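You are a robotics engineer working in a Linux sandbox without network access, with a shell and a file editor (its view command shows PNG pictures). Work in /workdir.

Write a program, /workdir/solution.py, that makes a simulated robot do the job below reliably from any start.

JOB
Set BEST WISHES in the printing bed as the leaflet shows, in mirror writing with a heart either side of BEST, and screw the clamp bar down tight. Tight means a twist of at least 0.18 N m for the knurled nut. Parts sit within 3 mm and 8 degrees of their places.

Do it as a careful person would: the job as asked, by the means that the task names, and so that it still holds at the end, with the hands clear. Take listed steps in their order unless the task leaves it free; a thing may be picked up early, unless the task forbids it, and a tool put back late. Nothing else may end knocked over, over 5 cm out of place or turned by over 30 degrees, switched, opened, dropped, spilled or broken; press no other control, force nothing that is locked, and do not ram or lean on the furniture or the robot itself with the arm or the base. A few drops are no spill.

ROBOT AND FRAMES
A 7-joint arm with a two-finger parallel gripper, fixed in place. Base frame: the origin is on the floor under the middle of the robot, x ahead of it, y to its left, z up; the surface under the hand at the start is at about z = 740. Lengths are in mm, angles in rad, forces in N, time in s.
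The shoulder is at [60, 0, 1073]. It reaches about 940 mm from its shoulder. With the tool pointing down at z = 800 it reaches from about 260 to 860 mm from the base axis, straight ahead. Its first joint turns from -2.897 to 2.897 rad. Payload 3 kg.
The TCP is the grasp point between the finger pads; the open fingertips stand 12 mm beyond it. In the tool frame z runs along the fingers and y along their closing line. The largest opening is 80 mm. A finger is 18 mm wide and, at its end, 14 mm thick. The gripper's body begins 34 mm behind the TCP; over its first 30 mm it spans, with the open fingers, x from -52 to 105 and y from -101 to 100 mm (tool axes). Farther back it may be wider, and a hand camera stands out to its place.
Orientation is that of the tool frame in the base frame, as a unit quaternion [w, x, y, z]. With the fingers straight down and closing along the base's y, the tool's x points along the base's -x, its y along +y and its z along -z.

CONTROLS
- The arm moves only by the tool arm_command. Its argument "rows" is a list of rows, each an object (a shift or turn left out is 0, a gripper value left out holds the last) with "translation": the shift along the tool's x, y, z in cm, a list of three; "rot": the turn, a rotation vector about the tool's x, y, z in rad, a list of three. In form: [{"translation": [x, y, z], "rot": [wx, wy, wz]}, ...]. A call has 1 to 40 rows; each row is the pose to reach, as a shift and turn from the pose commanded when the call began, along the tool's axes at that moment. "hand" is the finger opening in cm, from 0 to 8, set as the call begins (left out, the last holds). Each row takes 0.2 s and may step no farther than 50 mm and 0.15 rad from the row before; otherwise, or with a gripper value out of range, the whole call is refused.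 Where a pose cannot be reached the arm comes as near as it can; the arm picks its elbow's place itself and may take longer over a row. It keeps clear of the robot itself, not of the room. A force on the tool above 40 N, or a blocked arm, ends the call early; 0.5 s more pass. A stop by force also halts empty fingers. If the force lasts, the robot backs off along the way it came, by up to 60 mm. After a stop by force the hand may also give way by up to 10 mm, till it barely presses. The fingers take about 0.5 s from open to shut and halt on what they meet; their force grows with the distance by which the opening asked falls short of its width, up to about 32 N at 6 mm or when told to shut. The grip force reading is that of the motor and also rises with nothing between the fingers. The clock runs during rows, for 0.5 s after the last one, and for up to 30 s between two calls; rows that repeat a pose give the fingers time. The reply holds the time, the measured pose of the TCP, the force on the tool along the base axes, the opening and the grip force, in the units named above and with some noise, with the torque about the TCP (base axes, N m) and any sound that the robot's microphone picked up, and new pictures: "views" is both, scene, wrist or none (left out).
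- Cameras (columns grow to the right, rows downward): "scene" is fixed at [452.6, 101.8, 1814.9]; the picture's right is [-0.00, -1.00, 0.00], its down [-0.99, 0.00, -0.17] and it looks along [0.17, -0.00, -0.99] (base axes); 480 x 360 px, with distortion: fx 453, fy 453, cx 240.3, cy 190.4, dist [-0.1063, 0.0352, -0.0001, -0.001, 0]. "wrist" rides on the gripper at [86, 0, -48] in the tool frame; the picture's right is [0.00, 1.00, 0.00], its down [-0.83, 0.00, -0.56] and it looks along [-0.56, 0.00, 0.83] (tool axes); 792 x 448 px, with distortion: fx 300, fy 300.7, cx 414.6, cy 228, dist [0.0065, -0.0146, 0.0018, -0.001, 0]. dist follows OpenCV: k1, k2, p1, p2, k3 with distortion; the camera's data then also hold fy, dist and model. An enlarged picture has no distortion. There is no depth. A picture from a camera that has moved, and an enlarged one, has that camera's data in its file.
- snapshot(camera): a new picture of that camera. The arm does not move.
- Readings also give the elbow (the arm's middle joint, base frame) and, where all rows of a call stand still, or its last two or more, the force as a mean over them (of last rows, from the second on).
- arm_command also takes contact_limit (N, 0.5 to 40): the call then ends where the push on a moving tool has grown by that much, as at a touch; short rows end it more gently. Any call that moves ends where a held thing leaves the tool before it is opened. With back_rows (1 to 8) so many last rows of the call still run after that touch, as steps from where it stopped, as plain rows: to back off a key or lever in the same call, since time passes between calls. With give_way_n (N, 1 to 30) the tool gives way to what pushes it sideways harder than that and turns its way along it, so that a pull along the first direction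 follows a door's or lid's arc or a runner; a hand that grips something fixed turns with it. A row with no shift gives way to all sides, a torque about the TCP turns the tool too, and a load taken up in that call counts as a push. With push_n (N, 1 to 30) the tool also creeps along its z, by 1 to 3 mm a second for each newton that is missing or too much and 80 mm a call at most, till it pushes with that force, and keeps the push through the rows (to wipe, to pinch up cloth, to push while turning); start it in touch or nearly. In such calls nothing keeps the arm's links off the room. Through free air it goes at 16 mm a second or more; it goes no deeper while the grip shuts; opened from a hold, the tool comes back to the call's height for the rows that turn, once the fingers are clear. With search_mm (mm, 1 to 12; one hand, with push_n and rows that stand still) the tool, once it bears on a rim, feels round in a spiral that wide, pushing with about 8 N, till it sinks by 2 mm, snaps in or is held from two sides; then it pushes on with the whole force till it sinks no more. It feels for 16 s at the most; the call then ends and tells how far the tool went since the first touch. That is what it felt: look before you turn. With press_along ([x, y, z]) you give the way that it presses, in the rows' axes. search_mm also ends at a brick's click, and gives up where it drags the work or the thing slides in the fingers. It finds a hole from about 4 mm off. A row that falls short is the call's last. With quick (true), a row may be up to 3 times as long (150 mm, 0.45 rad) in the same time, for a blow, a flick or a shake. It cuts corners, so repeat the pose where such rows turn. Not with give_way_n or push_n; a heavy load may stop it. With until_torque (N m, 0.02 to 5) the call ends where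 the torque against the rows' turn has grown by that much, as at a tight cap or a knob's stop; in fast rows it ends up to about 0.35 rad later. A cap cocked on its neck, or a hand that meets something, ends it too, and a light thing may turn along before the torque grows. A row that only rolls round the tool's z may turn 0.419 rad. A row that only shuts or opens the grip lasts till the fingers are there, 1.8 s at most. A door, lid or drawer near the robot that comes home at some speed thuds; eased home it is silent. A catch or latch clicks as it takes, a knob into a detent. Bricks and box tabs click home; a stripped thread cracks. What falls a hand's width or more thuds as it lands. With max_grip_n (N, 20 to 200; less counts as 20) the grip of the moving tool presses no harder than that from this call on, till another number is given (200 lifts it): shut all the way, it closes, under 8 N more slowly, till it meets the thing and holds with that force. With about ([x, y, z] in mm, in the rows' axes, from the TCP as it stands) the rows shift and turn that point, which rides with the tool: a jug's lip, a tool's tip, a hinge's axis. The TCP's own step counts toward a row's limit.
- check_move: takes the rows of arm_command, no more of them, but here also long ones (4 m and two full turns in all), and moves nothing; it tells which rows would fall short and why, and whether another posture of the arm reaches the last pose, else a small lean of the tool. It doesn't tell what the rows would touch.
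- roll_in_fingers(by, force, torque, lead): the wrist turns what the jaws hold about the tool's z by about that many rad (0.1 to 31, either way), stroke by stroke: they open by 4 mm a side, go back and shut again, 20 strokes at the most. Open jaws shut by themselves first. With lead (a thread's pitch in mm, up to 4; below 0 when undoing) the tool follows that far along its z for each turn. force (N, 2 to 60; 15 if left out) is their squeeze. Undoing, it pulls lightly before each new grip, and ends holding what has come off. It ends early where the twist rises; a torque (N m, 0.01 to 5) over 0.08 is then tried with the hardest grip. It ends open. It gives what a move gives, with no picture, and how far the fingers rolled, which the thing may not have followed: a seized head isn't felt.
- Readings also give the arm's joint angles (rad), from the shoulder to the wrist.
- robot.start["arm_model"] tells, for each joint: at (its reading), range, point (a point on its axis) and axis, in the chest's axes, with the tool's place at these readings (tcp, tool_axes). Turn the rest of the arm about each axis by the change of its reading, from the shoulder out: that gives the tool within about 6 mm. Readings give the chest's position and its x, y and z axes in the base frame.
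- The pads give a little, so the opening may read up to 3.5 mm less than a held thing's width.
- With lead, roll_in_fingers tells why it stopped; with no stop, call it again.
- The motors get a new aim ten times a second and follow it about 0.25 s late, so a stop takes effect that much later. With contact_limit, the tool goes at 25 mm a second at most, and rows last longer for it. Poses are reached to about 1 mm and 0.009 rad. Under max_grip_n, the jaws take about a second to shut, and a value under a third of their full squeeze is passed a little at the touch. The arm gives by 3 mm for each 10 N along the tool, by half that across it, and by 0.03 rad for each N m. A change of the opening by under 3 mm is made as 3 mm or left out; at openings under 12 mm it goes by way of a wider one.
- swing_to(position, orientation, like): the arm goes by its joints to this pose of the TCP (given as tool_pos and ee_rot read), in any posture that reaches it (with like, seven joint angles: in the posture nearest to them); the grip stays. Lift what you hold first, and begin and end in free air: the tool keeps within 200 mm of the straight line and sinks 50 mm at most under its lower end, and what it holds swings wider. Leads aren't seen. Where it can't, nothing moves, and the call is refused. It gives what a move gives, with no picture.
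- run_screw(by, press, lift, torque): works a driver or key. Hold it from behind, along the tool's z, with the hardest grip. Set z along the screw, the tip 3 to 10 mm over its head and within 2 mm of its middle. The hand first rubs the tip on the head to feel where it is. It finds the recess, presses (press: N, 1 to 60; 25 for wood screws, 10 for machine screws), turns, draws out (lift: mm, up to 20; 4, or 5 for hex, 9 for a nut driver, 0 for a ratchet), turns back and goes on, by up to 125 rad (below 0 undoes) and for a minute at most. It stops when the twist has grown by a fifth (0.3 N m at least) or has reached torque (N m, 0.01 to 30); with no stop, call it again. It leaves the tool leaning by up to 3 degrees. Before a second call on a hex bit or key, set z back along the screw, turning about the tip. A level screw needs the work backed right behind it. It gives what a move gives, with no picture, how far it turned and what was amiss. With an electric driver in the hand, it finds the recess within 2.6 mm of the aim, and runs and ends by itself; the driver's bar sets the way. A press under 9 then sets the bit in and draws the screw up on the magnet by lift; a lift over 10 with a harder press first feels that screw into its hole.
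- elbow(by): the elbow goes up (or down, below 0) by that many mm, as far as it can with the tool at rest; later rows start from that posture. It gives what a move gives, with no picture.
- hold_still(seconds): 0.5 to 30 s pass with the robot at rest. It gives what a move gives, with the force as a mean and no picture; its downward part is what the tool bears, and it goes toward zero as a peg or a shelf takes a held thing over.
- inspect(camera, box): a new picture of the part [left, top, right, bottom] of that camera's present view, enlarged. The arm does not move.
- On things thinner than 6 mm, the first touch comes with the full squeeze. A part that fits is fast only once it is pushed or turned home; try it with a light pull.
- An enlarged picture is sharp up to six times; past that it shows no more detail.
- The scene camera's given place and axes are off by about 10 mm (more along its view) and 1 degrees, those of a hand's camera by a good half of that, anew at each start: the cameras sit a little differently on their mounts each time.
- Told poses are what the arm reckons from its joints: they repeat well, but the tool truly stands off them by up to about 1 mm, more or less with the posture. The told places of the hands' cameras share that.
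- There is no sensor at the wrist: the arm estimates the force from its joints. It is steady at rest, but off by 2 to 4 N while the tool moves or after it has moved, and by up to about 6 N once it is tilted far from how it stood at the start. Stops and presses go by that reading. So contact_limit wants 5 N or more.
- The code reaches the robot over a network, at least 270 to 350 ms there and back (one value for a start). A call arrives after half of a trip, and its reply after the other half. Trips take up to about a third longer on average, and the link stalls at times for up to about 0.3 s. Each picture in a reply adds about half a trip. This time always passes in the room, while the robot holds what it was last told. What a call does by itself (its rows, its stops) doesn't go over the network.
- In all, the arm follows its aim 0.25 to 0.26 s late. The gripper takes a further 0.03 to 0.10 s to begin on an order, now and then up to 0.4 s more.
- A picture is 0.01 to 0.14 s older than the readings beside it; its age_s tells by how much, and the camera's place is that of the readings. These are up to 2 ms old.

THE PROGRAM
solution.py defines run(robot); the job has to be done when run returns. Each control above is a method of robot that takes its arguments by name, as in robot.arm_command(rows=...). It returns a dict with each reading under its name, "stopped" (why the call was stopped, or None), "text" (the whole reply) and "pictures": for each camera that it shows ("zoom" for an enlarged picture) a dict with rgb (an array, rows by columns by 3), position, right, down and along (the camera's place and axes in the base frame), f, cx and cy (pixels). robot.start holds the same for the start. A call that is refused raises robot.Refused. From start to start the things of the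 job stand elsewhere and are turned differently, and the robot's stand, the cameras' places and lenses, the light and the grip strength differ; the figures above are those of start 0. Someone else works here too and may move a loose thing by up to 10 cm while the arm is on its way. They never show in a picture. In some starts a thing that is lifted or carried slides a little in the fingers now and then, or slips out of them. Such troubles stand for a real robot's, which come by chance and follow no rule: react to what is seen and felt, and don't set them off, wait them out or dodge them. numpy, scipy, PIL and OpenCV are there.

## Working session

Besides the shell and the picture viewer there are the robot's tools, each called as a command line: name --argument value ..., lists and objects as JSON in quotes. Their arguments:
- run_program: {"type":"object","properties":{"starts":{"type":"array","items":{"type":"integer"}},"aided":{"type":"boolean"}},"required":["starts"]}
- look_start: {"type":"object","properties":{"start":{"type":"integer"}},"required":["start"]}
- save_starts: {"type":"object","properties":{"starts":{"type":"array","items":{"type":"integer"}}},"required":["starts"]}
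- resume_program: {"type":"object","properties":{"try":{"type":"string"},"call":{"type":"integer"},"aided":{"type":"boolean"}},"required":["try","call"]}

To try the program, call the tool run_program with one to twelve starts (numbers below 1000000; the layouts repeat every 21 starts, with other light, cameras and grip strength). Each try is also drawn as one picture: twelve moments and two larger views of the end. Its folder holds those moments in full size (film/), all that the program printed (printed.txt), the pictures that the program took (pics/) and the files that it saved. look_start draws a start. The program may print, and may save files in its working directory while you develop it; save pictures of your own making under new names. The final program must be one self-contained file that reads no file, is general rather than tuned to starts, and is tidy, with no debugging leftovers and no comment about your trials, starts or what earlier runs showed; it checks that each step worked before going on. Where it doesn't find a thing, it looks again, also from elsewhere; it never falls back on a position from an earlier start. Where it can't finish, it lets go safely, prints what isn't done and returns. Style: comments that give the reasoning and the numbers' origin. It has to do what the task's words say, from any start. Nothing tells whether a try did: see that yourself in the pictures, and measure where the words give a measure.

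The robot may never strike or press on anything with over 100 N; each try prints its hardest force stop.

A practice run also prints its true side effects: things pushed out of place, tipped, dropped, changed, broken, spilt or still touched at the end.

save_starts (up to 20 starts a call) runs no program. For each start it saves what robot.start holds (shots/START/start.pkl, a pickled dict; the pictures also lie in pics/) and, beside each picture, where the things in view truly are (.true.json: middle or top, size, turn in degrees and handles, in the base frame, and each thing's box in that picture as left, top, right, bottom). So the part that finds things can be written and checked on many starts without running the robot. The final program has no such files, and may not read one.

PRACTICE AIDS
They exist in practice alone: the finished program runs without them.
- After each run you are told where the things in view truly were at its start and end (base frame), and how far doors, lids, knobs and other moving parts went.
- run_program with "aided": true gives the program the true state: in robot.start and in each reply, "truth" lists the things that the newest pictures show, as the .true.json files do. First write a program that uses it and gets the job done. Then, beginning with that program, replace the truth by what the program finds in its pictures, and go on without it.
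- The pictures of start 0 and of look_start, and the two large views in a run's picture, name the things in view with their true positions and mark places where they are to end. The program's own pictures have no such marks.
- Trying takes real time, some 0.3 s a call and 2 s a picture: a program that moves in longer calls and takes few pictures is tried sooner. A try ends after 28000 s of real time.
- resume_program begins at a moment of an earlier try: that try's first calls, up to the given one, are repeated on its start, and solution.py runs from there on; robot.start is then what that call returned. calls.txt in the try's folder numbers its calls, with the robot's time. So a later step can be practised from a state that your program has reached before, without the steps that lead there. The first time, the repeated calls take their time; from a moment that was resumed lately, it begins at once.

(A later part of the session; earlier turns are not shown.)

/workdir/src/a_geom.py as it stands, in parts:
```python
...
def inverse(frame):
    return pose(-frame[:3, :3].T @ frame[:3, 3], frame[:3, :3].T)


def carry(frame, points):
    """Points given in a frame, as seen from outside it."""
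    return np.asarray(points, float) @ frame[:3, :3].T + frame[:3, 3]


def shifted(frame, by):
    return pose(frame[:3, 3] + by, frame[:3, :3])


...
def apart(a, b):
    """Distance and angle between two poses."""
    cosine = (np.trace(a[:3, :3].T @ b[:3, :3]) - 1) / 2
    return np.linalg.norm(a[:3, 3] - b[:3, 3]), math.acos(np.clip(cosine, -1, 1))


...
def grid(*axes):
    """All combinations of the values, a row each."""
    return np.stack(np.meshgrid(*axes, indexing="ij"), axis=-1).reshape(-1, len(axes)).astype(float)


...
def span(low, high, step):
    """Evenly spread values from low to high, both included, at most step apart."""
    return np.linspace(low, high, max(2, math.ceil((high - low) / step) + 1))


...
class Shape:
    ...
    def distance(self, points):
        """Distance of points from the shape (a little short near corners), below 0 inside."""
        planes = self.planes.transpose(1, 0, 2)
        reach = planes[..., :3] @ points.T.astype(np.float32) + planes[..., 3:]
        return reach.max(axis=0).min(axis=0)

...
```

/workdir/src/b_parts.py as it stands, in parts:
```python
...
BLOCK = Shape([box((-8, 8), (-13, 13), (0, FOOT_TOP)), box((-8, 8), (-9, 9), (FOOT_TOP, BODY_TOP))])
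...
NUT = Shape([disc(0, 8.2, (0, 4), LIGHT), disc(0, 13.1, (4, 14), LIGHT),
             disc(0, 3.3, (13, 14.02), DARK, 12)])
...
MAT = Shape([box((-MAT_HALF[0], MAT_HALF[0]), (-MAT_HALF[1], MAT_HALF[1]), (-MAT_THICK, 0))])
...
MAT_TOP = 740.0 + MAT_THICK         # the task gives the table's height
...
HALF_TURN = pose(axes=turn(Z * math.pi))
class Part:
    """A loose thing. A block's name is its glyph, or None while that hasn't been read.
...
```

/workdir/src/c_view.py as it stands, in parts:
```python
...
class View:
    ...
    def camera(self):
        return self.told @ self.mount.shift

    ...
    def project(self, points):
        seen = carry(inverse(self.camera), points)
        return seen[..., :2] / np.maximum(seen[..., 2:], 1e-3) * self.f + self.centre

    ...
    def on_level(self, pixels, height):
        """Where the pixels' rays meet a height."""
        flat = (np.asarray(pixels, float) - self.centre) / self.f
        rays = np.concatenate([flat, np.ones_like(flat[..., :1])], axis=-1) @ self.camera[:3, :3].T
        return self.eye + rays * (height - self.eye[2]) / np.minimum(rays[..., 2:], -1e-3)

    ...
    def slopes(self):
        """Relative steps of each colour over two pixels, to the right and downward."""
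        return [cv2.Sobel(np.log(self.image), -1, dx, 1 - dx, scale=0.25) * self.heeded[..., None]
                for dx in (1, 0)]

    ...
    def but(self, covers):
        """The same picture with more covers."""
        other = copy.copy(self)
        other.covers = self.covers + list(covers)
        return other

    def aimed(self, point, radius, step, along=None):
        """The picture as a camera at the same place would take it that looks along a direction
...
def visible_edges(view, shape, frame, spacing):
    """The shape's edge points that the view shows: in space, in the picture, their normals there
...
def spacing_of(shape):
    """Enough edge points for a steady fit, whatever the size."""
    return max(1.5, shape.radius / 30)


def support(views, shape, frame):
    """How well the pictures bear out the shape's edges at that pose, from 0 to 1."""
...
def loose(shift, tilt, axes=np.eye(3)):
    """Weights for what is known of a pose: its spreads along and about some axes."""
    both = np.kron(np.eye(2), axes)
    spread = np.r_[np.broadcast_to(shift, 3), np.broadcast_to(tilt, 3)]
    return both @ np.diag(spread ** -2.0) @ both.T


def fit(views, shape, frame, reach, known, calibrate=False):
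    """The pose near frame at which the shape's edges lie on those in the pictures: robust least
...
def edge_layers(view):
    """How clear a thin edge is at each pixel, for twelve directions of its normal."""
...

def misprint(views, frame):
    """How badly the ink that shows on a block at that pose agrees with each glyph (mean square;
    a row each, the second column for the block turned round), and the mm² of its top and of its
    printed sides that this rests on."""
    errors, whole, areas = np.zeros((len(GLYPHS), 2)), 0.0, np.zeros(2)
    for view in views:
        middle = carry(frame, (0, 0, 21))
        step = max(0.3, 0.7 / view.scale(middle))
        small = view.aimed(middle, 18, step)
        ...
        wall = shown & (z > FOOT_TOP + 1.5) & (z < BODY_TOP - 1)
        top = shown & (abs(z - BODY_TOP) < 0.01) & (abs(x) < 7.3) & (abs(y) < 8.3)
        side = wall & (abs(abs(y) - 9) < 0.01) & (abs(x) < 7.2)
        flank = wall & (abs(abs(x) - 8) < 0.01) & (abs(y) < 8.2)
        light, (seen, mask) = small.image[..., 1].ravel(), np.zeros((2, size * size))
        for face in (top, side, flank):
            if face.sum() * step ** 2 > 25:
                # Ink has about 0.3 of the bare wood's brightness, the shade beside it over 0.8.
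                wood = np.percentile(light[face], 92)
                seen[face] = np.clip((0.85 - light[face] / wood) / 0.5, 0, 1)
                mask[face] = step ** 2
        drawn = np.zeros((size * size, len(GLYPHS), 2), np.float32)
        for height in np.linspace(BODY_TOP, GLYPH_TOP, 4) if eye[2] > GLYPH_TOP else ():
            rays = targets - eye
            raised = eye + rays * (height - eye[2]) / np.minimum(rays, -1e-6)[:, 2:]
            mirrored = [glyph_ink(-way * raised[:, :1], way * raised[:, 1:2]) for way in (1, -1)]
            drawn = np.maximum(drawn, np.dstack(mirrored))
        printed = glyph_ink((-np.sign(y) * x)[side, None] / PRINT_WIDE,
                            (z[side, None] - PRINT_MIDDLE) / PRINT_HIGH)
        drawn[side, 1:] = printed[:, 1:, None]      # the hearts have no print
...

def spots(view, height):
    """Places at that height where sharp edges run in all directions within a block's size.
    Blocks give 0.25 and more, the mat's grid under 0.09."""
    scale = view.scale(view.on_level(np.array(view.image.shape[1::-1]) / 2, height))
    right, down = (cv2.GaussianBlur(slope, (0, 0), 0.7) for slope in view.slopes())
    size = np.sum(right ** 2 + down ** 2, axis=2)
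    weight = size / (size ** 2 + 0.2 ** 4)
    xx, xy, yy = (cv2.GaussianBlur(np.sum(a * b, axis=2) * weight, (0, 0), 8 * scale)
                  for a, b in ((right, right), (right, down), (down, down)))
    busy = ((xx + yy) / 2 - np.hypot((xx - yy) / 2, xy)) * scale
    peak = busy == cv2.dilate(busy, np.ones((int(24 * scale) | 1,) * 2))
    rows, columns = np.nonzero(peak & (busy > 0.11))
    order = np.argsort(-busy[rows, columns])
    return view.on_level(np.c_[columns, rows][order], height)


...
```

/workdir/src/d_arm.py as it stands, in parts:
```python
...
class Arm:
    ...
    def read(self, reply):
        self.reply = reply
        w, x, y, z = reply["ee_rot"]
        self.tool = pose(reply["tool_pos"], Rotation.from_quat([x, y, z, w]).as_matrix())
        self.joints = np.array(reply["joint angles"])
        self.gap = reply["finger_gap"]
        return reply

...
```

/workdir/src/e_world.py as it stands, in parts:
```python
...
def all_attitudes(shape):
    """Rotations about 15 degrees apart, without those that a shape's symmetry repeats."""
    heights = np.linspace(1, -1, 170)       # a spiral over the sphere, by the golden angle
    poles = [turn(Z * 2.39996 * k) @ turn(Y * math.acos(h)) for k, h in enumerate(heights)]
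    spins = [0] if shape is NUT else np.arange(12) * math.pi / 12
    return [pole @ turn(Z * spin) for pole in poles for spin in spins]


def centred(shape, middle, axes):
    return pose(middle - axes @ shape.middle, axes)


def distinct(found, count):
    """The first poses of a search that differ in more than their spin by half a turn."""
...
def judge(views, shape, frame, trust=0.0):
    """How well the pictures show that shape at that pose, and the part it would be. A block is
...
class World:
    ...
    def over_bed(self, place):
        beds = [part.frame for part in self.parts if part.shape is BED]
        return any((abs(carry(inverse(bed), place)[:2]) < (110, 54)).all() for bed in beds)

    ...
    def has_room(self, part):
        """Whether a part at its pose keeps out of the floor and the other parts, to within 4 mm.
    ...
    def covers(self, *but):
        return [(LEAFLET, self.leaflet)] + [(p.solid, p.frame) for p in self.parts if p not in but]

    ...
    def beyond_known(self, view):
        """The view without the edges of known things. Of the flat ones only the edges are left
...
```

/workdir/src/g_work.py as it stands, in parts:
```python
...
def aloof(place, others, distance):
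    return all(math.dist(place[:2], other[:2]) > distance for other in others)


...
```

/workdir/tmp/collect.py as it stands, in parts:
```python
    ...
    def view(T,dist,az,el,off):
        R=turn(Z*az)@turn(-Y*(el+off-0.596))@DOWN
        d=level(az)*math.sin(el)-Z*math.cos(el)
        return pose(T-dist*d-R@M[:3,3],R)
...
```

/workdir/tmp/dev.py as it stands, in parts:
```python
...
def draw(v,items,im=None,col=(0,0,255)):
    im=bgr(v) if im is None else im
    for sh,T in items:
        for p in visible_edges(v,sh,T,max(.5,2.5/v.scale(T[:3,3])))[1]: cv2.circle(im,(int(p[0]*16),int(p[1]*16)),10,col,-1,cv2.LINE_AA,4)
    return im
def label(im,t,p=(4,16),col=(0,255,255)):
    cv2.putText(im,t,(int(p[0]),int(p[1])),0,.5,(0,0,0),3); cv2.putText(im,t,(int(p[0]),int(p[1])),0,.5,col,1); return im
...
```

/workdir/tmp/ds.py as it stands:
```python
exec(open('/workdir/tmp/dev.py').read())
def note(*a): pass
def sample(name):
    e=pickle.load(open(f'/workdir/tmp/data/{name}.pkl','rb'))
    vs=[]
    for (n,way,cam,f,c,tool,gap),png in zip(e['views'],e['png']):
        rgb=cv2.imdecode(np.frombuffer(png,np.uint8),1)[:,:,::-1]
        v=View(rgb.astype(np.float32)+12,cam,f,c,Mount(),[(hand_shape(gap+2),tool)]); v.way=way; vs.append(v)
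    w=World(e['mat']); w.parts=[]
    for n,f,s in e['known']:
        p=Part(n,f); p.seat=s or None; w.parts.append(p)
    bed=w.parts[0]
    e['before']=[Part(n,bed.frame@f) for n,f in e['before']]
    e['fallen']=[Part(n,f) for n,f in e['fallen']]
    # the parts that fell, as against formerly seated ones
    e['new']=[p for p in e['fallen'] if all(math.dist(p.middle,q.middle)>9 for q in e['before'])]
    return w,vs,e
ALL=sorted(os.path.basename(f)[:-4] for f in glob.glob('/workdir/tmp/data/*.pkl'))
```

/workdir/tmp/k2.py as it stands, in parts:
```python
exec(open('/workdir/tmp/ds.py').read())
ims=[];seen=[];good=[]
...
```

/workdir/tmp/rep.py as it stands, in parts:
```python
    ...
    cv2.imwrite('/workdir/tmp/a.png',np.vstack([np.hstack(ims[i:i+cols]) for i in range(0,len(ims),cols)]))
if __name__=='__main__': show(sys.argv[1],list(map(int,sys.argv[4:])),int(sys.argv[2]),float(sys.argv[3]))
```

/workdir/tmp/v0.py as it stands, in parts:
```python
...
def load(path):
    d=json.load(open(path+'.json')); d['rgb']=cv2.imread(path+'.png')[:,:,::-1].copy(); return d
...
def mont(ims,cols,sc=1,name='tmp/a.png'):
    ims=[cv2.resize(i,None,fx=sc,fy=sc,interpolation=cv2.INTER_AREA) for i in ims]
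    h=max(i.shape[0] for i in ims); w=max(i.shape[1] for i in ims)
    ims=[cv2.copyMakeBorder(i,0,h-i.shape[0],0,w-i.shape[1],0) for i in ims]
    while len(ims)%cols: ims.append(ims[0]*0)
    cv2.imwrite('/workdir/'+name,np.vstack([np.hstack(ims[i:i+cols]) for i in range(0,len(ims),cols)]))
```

View /workdir/tmp/a.png

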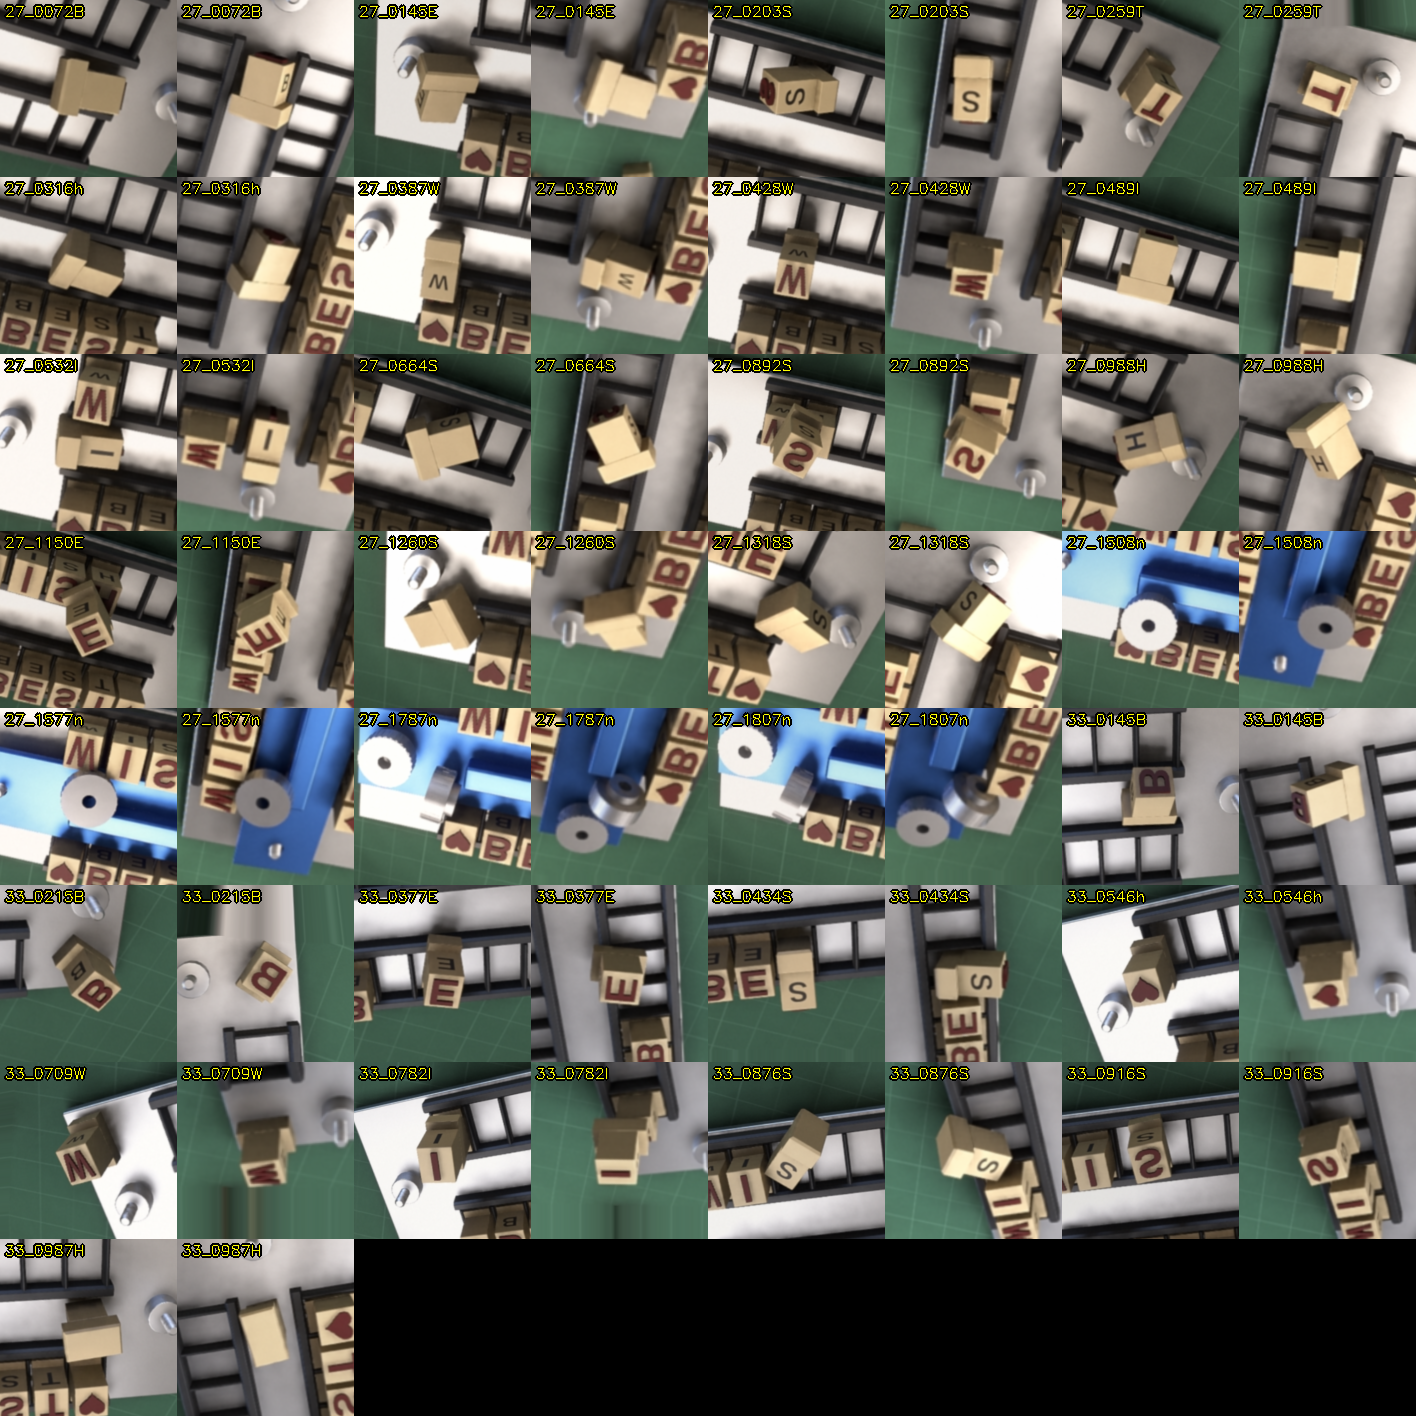

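```bash
cd /workdir
cat > tmp/k3.py <<'E'
exec(open('/workdir/tmp/ds.py').read())
def busyness(view, height):
    scale = view.scale(view.on_level(np.array(view.image.shape[1::-1]) / 2, height))
    right, down = (cv2.GaussianBlur(slope, (0, 0), 0.7) for slope in view.slopes())
    size = np.sum(right ** 2 + down ** 2, axis=2)
    weight = size / (size ** 2 + 0.2 ** 4)
    xx, xy, yy = (cv2.GaussianBlur(np.sum(a * b, axis=2) * weight, (0, 0), 8 * scale)
                  for a, b in ((right, right), (right, down), (down, down)))
    return ((xx + yy) / 2 - np.hypot((xx - yy) / 2, xy)) * scale
def peaks(w,vs,count=3):
    bed=w.parts[0]
    cells=carry(bed.frame,grid(span(-125,125,4),span(-70,70,4),span(8,56,4)))
    room=np.min([s.distance(carry(inverse(f),cells)) for s,f in w.covers()+[(MAT,w.mat)]],axis=0)
    cells=cells[(room>3)&(room<22)]
    tot=0
    for v in vs:
        b=busyness(w.beyond_known(v),MAT_TOP+20); px=v.project(cells).astype(int).clip(0,np.array(b.shape[::-1])-1)
        tot=tot+np.sqrt(np.maximum(b[px[:,1],px[:,0]],0))
    out=[]
    for _ in range(count):
        k=tot.argmax(); out.append((cells[k],(tot[k]/len(vs))**2)); tot[np.linalg.norm((cells-cells[k])[:,:2],axis=1)<28]=0
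    return out
if __name__=='__main__':
  seen=[]
  for n in ALL:
    w,vs,e=sample(n)
    new=[p for p in e['new'] if w.over_bed(p.middle)]
    if new and any(math.dist(new[0].middle,s)<2 for s in seen): continue
    seen+=[p.middle for p in new]
    P=peaks(w,vs)
    print(n,[p.name for p in new],len(e['fallen']),*['%.2f%s'%(s,(np.round(c-new[0].middle).astype(int) if new and k<2 else '')) for k,(c,s) in enumerate(P)])
E
time python tmp/k3.py
```

```text
2227_0072 ['B'] 1 0.23[  8 -13   0] 0.21[ 4 15  4] 0.11
2227_0145 ['E'] 1 0.23[ 4 -5 -9] 0.15[-13  18  -1] 0.05
2227_0203 ['S'] 1 0.43[ 0 -7  6] 0.20[-4 21 -6] 0.07
2227_0259 ['T'] 1 0.34[ 3 -1 13] 0.09[-17  18 -11] 0.07
2227_0316 ['heart'] 1 0.22[ -8 -10   3] 0.18[ 0 18 -1] 0.06
2227_0387 ['W'] 1 0.25[-11   2  -5] 0.06[13 18 -1] 0.05
2227_0428 ['W'] 1 0.34[-6  1  3] 0.10[ 18 -15 -17] 0.07
2227_0489 ['I'] 1 0.24[ 10 -12   2] 0.22[ 5 16 -2] 0.15
2227_0532 ['I'] 1 0.24[-2 16  4] 0.18[  2 -12  -8] 0.05
2227_0577 [] 0 0.04 0.03 0.03
2227_0594 [] 0 0.05 0.04 0.04
2227_0664 ['S'] 1 0.26[ -8  13 -10] 0.23[ -4 -15   2] 0.12
2227_0831 [] 0 0.05 0.04 0.03
2227_0892 ['S'] 2 0.34[ -6 -12 -19] 0.15[ 22 -15 -19] 0.10
2227_0951 [] 1 0.03 0.02 0.01
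2227_0988 ['H'] 1 0.30[  4 -10   3] 0.14[-16  10 -10] 0.08
2227_1020 [] 0 0.04 0.03 0.01
2227_1038 [] 0 0.04 0.03 0.01
2227_1150 ['E'] 3 0.42[ -6  -2 -35] 0.18[-11  26 -23] 0.14
2227_1191 [] 1 0.20 0.09 0.08
2227_1260 ['S'] 1 0.16[-12  -1   3] 0.08[16 -8 -9] 0.05
2227_1318 ['S'] 1 0.21[-6 -1 -9] 0.11[ 10 -25   8] 0.09
2227_1390 ['bar'] 4 0.26[40 68 -8] 0.22[-35 -25  -8] 0.13
2227_1419 [] 1 0.25 0.10 0.05
2227_1448 [] 0 0.02 0.01 0.01
2227_1508 ['nut'] 1 0.05[-4  0 -8] 0.01[ -8  28 -28] 0.01
2227_1549 [] 1 0.19 0.02 0.02
2227_1577 ['nut'] 2 0.32[-28  -8  -8] 0.09[ 0 -7 -4] 0.03
2227_1714 [] 1 0.01 0.01 0.01
2227_1736 [] 0 0.01 0.01 0.01
2227_1787 ['nut'] 1 0.21[-6 -2 -8] 0.03[ 14 -22 -24] 0.03
2227_1807 ['nut'] 1 0.18[-9  1 -3] 0.05[ 11 -19 -23] 0.02
2227_1827 [] 1 0.01 0.01 0.01
2227_1892 [] 1 0.05 0.01 0.01
2227_1912 [] 1 0.04 0.01 0.01
2227_1933 [] 0 0.01 0.01 0.01
2227_1956 [] 0 0.01 0.01 0.01
2227_2007 [] 0 0.01 0.01 0.01
2233_0057 [] 0 0.07 0.06 0.05
2233_0075 [] 0 0.06 0.05 0.04
2233_0145 ['B'] 1 0.32[-7 -2  1] 0.13[ 22  -6 -11] 0.09
2233_0190 [] 0 0.06 0.04 0.04
2233_0215 ['B'] 1 0.38[1 3 5] 0.14[ -7  30 -15] 0.12
2233_0305 [] 0 0.06 0.06 0.05
2233_0377 ['E'] 1 0.40[ 1 -1  3] 0.12[ 11  25 -21] 0.09
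2233_0434 ['S'] 1 0.28[4 7 4] 0.11[-22  -5  20] 0.06
2233_0491 [] 1 0.20 0.11 0.04
2233_0546 ['heart'] 1 0.27[0 3 4] 0.07[-27  12 -12] 0.06
2233_0602 [] 1 0.04 0.03 0.02
2233_0622 [] 0 0.04 0.03 0.02
2233_0638 [] 0 0.04 0.04 0.03
2233_0709 ['W'] 1 0.33[-3 -6  2] 0.11[ 7 20 26] 0.07
2233_0782 ['I'] 2 0.30[ 13   2 -30] 0.16[-13  12 -30] 0.11
2233_0823 [] 1 0.16 0.04 0.04
2233_0876 ['S'] 1 0.23[-7  3 -4] 0.12[21 -1  8] 0.04
2233_0916 ['S'] 1 0.36[-1  2  4] 0.07[-16  26 -20] 0.06
2233_0987 ['H'] 1 0.19[  0  -4 -11] 0.05[  5  24 -11] 0.04
real	0m35.104s
user	1m3.156s
sys	0m2.330s
```

```bash
cd /workdir && cat > tmp/k4.py <<'E'
import os; os.environ['OMP_NUM_THREADS']=os.environ['OPENBLAS_NUM_THREADS']='1'
__name__='x'
exec(open('/workdir/tmp/k3.py').read())
cv2.setNumThreads(1)
def matches(view, shape, frames, reach, step, along=None):
    middle = np.mean([carry(frame, shape.middle) for frame in frames], axis=0)
    pool = 3 if step * view.scale(middle) > 4 else 1
    small = view.aimed(middle, 1.5 * shape.radius + reach + 3 * step, step / pool, along)
    half, square, layers = math.ceil(reach / step), np.ones((3, 3)), []
    for layer in edge_layers(small):
        exact = cv2.dilate(layer, np.ones((pool, pool)))[::pool, ::pool]
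        near = cv2.dilate(exact, square)    # an edge one or two steps off still counts, for less
        layers.append(np.pad(0.35 * exact + 0.45 * near + 0.2 * cv2.dilate(near, square), half + 1))
    windows = sliding_window_view(np.array(layers), (2 * half + 1,) * 2, axis=(1, 2))
    maps = []
    for frame in frames:
        _, pixels, normals, _ = visible_edges(small, shape, frame, 2 * spacing_of(shape))
        layer = np.round(np.arctan2(normals[:, 1], normals[:, 0]) * 12 / math.pi).astype(int) % 12
        column, row = np.round(pixels / pool).astype(int).T + 1
        maps.append(windows[layer, row, column].sum(axis=0) / (len(pixels) + 40))
    return np.array(maps), small.camera[:3, :2]
def search_space(views, shape, frames, reach, step):
    half=math.ceil(reach/step)
    steps=grid(*[np.arange(-half,half+1)]*3); steps=steps[np.linalg.norm(steps,axis=1)<=half]
    M=[]
    for v in views:
        maps,axes=matches(v,shape,frames,reach,step)
        M.append((maps.reshape(len(frames),-1),(np.round(steps@axes).astype(int)+half)@(1,2*half+1)))
    found=[]
    for k,f in enumerate(frames):
        t=sum(m[k][i] for m,i in M); found.append((t.max()/len(views),shifted(f,step*steps[t.argmax()])))
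    return sorted(found,key=lambda e:-e[0])
def err(p,q):
    if p.shape is not q.shape: return 99,99
    a=math.acos(np.clip(p.frame[:3,2]@q.frame[:3,2],-1,1)) if p.shape is NUT else min(apart(p.frame,q.frame)[1],apart(p.frame@HALF_TURN,q.frame)[1])
    return math.dist(p.middle,q.middle),math.degrees(a)
def cases():
    seen=[]
    for n in ALL:
        e=pickle.load(open(f'/workdir/tmp/data/{n}.pkl','rb')); ms=[Part(*f).middle for f in e['fallen']]
        if ms and all(any(math.dist(m,s)<2 for s in seen) for m in ms): continue
        seen+=ms; yield n
def one(n):
    w,vs,e=sample(n)
    new=[p for p in e['new'] if w.over_bed(p.middle) and p.name!='bar']
    if not new: return ''
    for p in e['before']:
        if aloof(p.middle,[q.middle for q in w.seated],5): p.seat=True; w.parts.append(p)
    place,s=peaks(w,vs,1)[0]; shape=new[0].shape
    out='%s %-5s %.2f off %2.0f'%(n,new[0].name,s,math.dist(place,new[0].middle))
    cov=[v.but(w.covers()) for v in vs]
    for masked in (0,1):
        t=time.time()
        V=vs
        if masked:
            V=[w.beyond_known(v) for v in vs]
            for a,b in zip(V,vs): a.covers=b.covers
        found=search_space(V,shape,[centred(shape,place,a) for a in all_attitudes(shape)],24,1.3)
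        R=[]
        for k,f in enumerate(distinct(found,12)):
            f=fit(cov,shape,f,3,loose(5,0.2)); sc,p=judge(cov,shape,f)
            R.append((sc+w.has_room(p)-1,support(cov,shape,f),k,*err(p,new[0])))
        R.sort(reverse=True); wrong=[r for r in R if r[3]>4 or r[4]>15]
        out+=' | %.2f sup %.2f #%d err %.1f %3.0f'%R[0]+(' wrong %.2f/%.2f'%(wrong[0][0],max(r[1] for r in wrong)) if wrong else '')+' %.0fs'%(time.time()-t)
    return out+'\n'
if 'go' in sys.argv:
    for n in list(cases())[int(sys.argv[2])::2]: print(one(n),end='',flush=True)
E
(python tmp/k4.py go 0 > tmp/l1.txt 2>&1 & python tmp/k4.py go 1 > tmp/l2.txt 2>&1; wait); sort tmp/l1.txt tmp/l2.txt
```

```text
2227_0072 B     0.23 off 16 | 0.55 sup 0.58 #9 err 0.1   0 wrong -0.32/0.47 7s | 0.55 sup 0.58 #1 err 0.1   0 wrong 0.19/0.33 8s
2227_0145 E     0.23 off 11 | 0.57 sup 0.60 #1 err 0.0   0 wrong 0.25/0.34 8s | 0.57 sup 0.60 #1 err 0.0   0 wrong 0.25/0.34 8s
2227_0203 S     0.43 off  9 | 0.49 sup 0.55 #1 err 0.4   2 wrong 0.25/0.41 8s | 0.49 sup 0.55 #1 err 0.4   2 wrong 0.25/0.41 9s
2227_0259 T     0.34 off 13 | 0.59 sup 0.61 #0 err 0.0   0 wrong -0.00/0.35 8s | 0.59 sup 0.61 #0 err 0.0   0 wrong -0.00/0.35 9s
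2227_0316 heart 0.22 off 13 | 0.67 sup 0.68 #9 err 0.0   0 wrong 0.22/0.41 9s | 0.66 sup 0.68 #8 err 0.0   0 wrong 0.31/0.39 8s
2227_0387 W     0.25 off 12 | 0.44 sup 0.53 #3 err 0.1   0 wrong 0.28/0.44 9s | 0.44 sup 0.53 #7 err 0.1   0 wrong 0.07/0.38 10s
2227_0428 W     0.34 off  7 | 0.55 sup 0.61 #0 err 0.0   0 wrong 0.36/0.41 8s | 0.55 sup 0.61 #0 err 0.0   0 wrong 0.35/0.42 8s
2227_0489 I     0.24 off 16 | 0.63 sup 0.65 #2 err 0.0   0 wrong 0.28/0.42 8s | 0.63 sup 0.66 #10 err 0.0   0 wrong 0.27/0.39 9s
2227_0532 I     0.24 off 17 | 0.56 sup 0.62 #0 err 0.0   0 wrong 0.45/0.50 8s | 0.56 sup 0.62 #0 err 0.0   0 wrong 0.24/0.47 9s
2227_0664 S     0.26 off 18 | 0.59 sup 0.61 #3 err 0.0   0 wrong -0.14/0.45 8s | 0.59 sup 0.61 #3 err 0.0   0 wrong -0.04/0.32 8s
2227_0892 S     0.13 off  8 | 0.54 sup 0.59 #0 err 0.0   0 wrong -0.08/0.34 8s | 0.36 sup 0.43 #7 err 1.7   7 wrong -0.16/0.36 9s
2227_0988 H     0.30 off 11 | 0.56 sup 0.61 #2 err 0.0   0 wrong 0.20/0.47 8s | 0.56 sup 0.61 #1 err 0.0   0 wrong 0.20/0.35 9s
2227_1150 E     0.11 off  9 | 0.50 sup 0.55 #0 err 0.0   0 wrong -0.11/0.44 9s | -0.34 sup 0.22 #3 err 30.0  71 wrong -0.34/0.24 10s
2227_1260 S     0.16 off 12 | 0.58 sup 0.60 #0 err 0.0   0 wrong 0.24/0.30 8s | 0.58 sup 0.60 #0 err 0.0   0 wrong 0.24/0.30 9s
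2227_1318 S     0.21 off 10 | 0.56 sup 0.59 #0 err 0.0   0 wrong 0.12/0.50 8s | 0.56 sup 0.59 #0 err 0.0   0 wrong 0.12/0.31 9s
2227_1508 nut   0.05 off  9 | 0.70 sup 0.70 #5 err 0.1   0 1s | 0.70 sup 0.70 #6 err 0.0   0 wrong 0.30/0.38 1s
2227_1577 nut   0.05 off 13 | 0.71 sup 0.71 #8 err 0.1   1 1s | 0.70 sup 0.70 #5 err 0.1   1 wrong -0.57/0.43 2s
2227_1787 nut   0.21 off 10 | 0.64 sup 0.64 #0 err 0.0   0 wrong 0.53/0.70 1s | 0.63 sup 0.63 #8 err 0.0   0 wrong 0.53/0.53 2s
2227_1807 nut   0.18 off  9 | 0.57 sup 0.57 #0 err 0.0   0 wrong -0.77/0.23 1s | 0.58 sup 0.58 #4 err 0.0   0 wrong 0.48/0.48 2s
2233_0145 B     0.32 off  7 | 0.50 sup 0.56 #0 err 0.0   0 wrong -0.22/0.49 8s | 0.50 sup 0.56 #2 err 0.0   0 wrong 0.09/0.33 8s
2233_0215 B     0.38 off  6 | 0.49 sup 0.56 #0 err 0.0   0 wrong 0.28/0.33 8s | 0.49 sup 0.56 #0 err 0.0   0 wrong 0.28/0.32 8s
2233_0377 E     0.40 off  4 | 0.49 sup 0.54 #0 err 0.0   0 wrong 0.21/0.35 9s | 0.49 sup 0.54 #0 err 0.0   0 wrong 0.28/0.46 8s
2233_0434 S     0.28 off  9 | 0.54 sup 0.62 #0 err 0.3   2 wrong 0.18/0.44 9s | 0.54 sup 0.62 #1 err 0.3   2 wrong 0.22/0.47 8s
2233_0546 heart 0.27 off  5 | 0.55 sup 0.57 #0 err 0.0   0 wrong 0.19/0.32 9s | 0.55 sup 0.57 #0 err 0.0   0 wrong 0.36/0.39 9s
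2233_0709 W     0.33 off  7 | 0.51 sup 0.57 #0 err 0.0   0 wrong 0.35/0.38 8s | 0.51 sup 0.57 #0 err 0.0   0 wrong 0.35/0.38 9s
2233_0782 I     0.12 off  7 | 0.57 sup 0.58 #0 err 0.1   0 wrong 0.18/0.42 9s | 0.56 sup 0.58 #0 err 0.0   0 wrong 0.19/0.41 9s
2233_0876 S     0.23 off  9 | 0.48 sup 0.57 #0 err 0.0   0 wrong 0.12/0.36 9s | 0.49 sup 0.57 #0 err 0.0   0 wrong 0.12/0.37 9s
2233_0916 S     0.36 off  4 | 0.55 sup 0.60 #0 err 0.0   0 wrong -0.11/0.30 8s | 0.55 sup 0.60 #0 err 0.0   0 wrong 0.33/0.35 9s
2233_0987 H     0.19 off 12 | 0.18 sup 0.38 #4 err 2.8  10 wrong 0.10/0.41 8s | 0.18 sup 0.38 #6 err 2.8  10 wrong -0.02/0.34 8s
```

```bash
cd /workdir && cat > tmp/k5.py <<'E'
exec(open('/workdir/tmp/k4.py').read())
w,vs,e=sample('2233_0987'); p=e['new'][0]; ims=[]
cov=[v.but(w.covers()) for v in vs]
print([t for t in e['truth'] if ' h ' in t['name']])
for v in cov: ims.append(bgr(v.aimed(p.middle,28,0.22)))
for v in cov:
    s=v.aimed(p.middle,28,0.22); er,ar=misprint([v],p.frame); ims.append(label(draw(s,[(BLOCK,p.frame)]),'%.2f %.2f %s'%(support([v],BLOCK,p.frame),er.min(),ar.round())))
mont(ims,5)
E
python tmp/k5.py
```

```text
[{'name': 'letter h block', 'centre': [607.0, 172.0, 772.0], 'size': [16.0, 26.0, 32.0], 'yaw': -150.0, 'tilt': 180, 'foot_top_z': [756.0, 788.0]}]
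```

View /workdir/tmp/a.png

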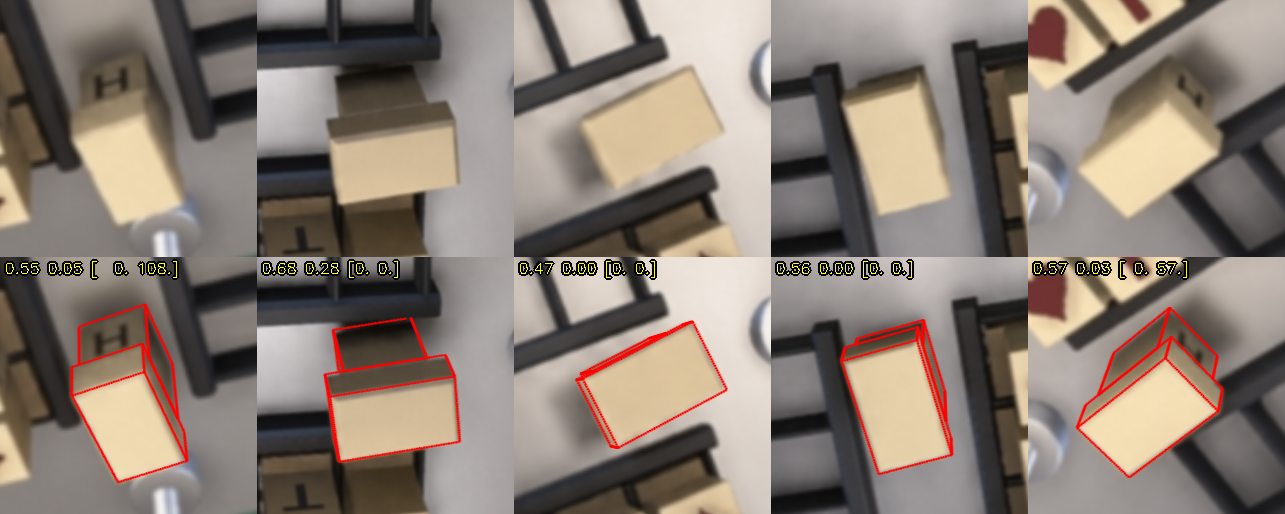

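```bash
cd /workdir && cat > tmp/k6.py <<'E'
exec(open('/workdir/tmp/k4.py').read().replace("'go' in","'xx' in"))
src=open('/workdir/src/c_view.py').read(); a=src.index('def misprint'); b=src.index('def spots'); old=misprint
s=src[a:b].replace('''                wood = np.percentile(light[face], 92)
''','''                wood = np.percentile(light[face], 92)
                if face is not top:
                    wood = cv2.morphologyEx((light * face).reshape(size, size), cv2.MORPH_CLOSE, np.ones((int(5 / step) | 1,) * 2)).ravel()[face]
''')
exec(s); new_mis=misprint
def both(cov,shape,f):
    global misprint
    out=[]
    for misprint in (old,new_mis): out.append(judge(cov,shape,f))
    return out
R=[]
for n in list(cases())[int(sys.argv[2])::2]:
    w,vs,e=sample(n)
    new=[p for p in e['new'] if p.shape is BLOCK]
    if not e['fallen']:
        for p in w.seated:
            if p.shape is BLOCK:
                for v in vs[1:3]:
                    cov=[v.but(w.covers(p))]; f=fit(cov,BLOCK,p.frame,1.5,loose((1,1,.5),.02))
                    R.append(('seated',p.name,[(s,q.name) for s,q in both(cov,BLOCK,f)]))
    if not new or not w.over_bed(new[0].middle): continue
    for p in e['before']:
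        if aloof(p.middle,[q.middle for q in w.seated],5): p.seat=True; w.parts.append(p)
    place,s=peaks(w,vs,1)[0]; cov=[v.but(w.covers()) for v in vs]
    R.append(('true',new[0].name,[(s,q.name) for s,q in both(cov,BLOCK,new[0].frame)]))
    for v in cov: R.append(('true1',new[0].name,[(s,q.name) for s,q in both([v],BLOCK,fit([v],BLOCK,new[0].frame,1.5,loose(1,.03)))]))
    found=search_space(vs,BLOCK,[centred(BLOCK,place,a) for a in all_attitudes(BLOCK)],24,1.3)
    for f in distinct(found,12):
        f=fit(cov,BLOCK,f,3,loose(5,0.2)); d,a=err(Part(None,f),new[0])
        if (d>4 or a>15) and w.has_room(Part(None,f)): R.append(('wrong',None,[(s,q.name) for s,q in both(cov,BLOCK,f)]))
pickle.dump(R,open(f'/workdir/tmp/k6_{sys.argv[2]}.pkl','wb'))
E
(python tmp/k6.py go 0 & python tmp/k6.py go 1; wait); python - <<'E'
import pickle,numpy as np
R=sum((pickle.load(open(f'/workdir/tmp/k6_{k}.pkl','rb')) for k in (0,1)),[])
for kind in ('seated','true','true1','wrong'):
    r=[x for x in R if x[0]==kind]
    for k in (0,1):
        s=np.array([x[2][k][0] for x in r])
        print(kind,len(r),['old','new'][k],np.percentile(s,[0,2,10,50,90,98,100]).round(2),'right',sum(x[2][k][1]==x[1] for x in r),'misread',sum(x[2][k][1] not in (x[1],None) for x in r))
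E
```

```text
seated 226 old [0.19 0.32 0.43 0.65 0.79 0.82 0.85] right 226 misread 0
seated 226 new [0.2  0.44 0.54 0.66 0.78 0.82 0.85] right 218 misread 0
true 25 old [0.12 0.27 0.48 0.55 0.59 0.65 0.67] right 16 misread 0
true 25 new [0.45 0.46 0.48 0.55 0.59 0.66 0.67] right 16 misread 0
true1 125 old [0.   0.42 0.48 0.57 0.68 0.75 0.82] right 83 misread 0
true1 125 new [0.39 0.44 0.49 0.58 0.69 0.75 0.82] right 80 misread 1
wrong 192 old [-0.95 -0.76 -0.56 -0.18  0.18  0.28  0.45] right 167 misread 25
wrong 192 new [-0.47 -0.33 -0.24  0.05  0.3   0.39  0.5 ] right 135 misread 57
```

```bash
cd /workdir && python - <<'E'
s=open('tmp/k6.py').read()
s=s.replace("exec(s); new_mis=misprint","""V=[old]
exec(s.replace('face is not top','face is flank')); V.append(misprint)
exec(s.replace('wood = cv2.morph','wood = np.sqrt(wood * cv2.morph').replace('.ravel()[face]','.ravel()[face])')); V.append(misprint)
exec(s.replace('wood = cv2.morph','wood = np.maximum(0.6*wood, cv2.morph').replace('.ravel()[face]','.ravel()[face])')); V.append(misprint)
exec(src[a:b].replace('for face in (top, side, flank)','for face in (top, side)')); V.append(misprint)""").replace("(old,new_mis)","V")
open('tmp/k6.py','w').write(s)
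E
(python tmp/k6.py go 0 & python tmp/k6.py go 1; wait); cat > tmp/k6r.py <<'E'
import pickle,numpy as np
R=sum((pickle.load(open(f'/workdir/tmp/k6_{k}.pkl','rb')) for k in (0,1)),[])
for kind in ('seated','true','true1','wrong'):
    r=[x for x in R if x[0]==kind]
    for k in range(len(r[0][2])):
        s=np.array([x[2][k][0] for x in r])
        print(kind,len(r),k,np.percentile(s,[0,2,10,50,90,98,100]).round(2),'right',sum(x[2][k][1]==x[1] for x in r),'misread',sum(x[2][k][1] not in (x[1],None) for x in r))
E
python tmp/k6r.py
```

```text
seated 226 0 [0.19 0.32 0.43 0.65 0.79 0.82 0.85] right 226 misread 0
seated 226 1 [0.19 0.39 0.48 0.67 0.79 0.82 0.85] right 226 misread 0
seated 226 2 [0.2  0.44 0.51 0.66 0.78 0.82 0.85] right 226 misread 0
seated 226 3 [0.2  0.44 0.54 0.66 0.78 0.82 0.85] right 218 misread 0
seated 226 4 [0.16 0.37 0.47 0.66 0.79 0.82 0.85] right 226 misread 0
true 25 0 [0.12 0.27 0.48 0.55 0.59 0.65 0.67] right 16 misread 0
true 25 1 [0.45 0.47 0.49 0.55 0.59 0.65 0.67] right 16 misread 0
true 25 2 [0.37 0.41 0.48 0.55 0.59 0.66 0.67] right 16 misread 0
true 25 3 [0.44 0.44 0.48 0.55 0.59 0.66 0.67] right 16 misread 0
true 25 4 [0.44 0.44 0.46 0.5  0.57 0.61 0.63] right 22 misread 0
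true1 125 0 [0.   0.42 0.48 0.57 0.68 0.75 0.82] right 83 misread 0
true1 125 1 [0.4  0.44 0.49 0.57 0.69 0.75 0.82] right 83 misread 0
true1 125 2 [0.4  0.44 0.49 0.57 0.68 0.75 0.82] right 81 misread 1
true1 125 3 [0.39 0.44 0.49 0.58 0.69 0.75 0.82] right 80 misread 1
true1 125 4 [-0.16  0.4   0.45  0.55  0.67  0.75  0.82] right 87 misread 1
wrong 192 0 [-0.95 -0.76 -0.56 -0.18  0.18  0.28  0.45] right 167 misread 25
wrong 192 1 [-0.66 -0.45 -0.33 -0.04  0.25  0.36  0.5 ] right 159 misread 33
wrong 192 2 [-0.57 -0.46 -0.32 -0.05  0.25  0.33  0.49] right 152 misread 40
wrong 192 3 [-0.48 -0.38 -0.28 -0.02  0.27  0.36  0.5 ] right 145 misread 47
wrong 192 4 [-0.86 -0.61 -0.49 -0.19  0.26  0.32  0.5 ] right 154 misread 38
```

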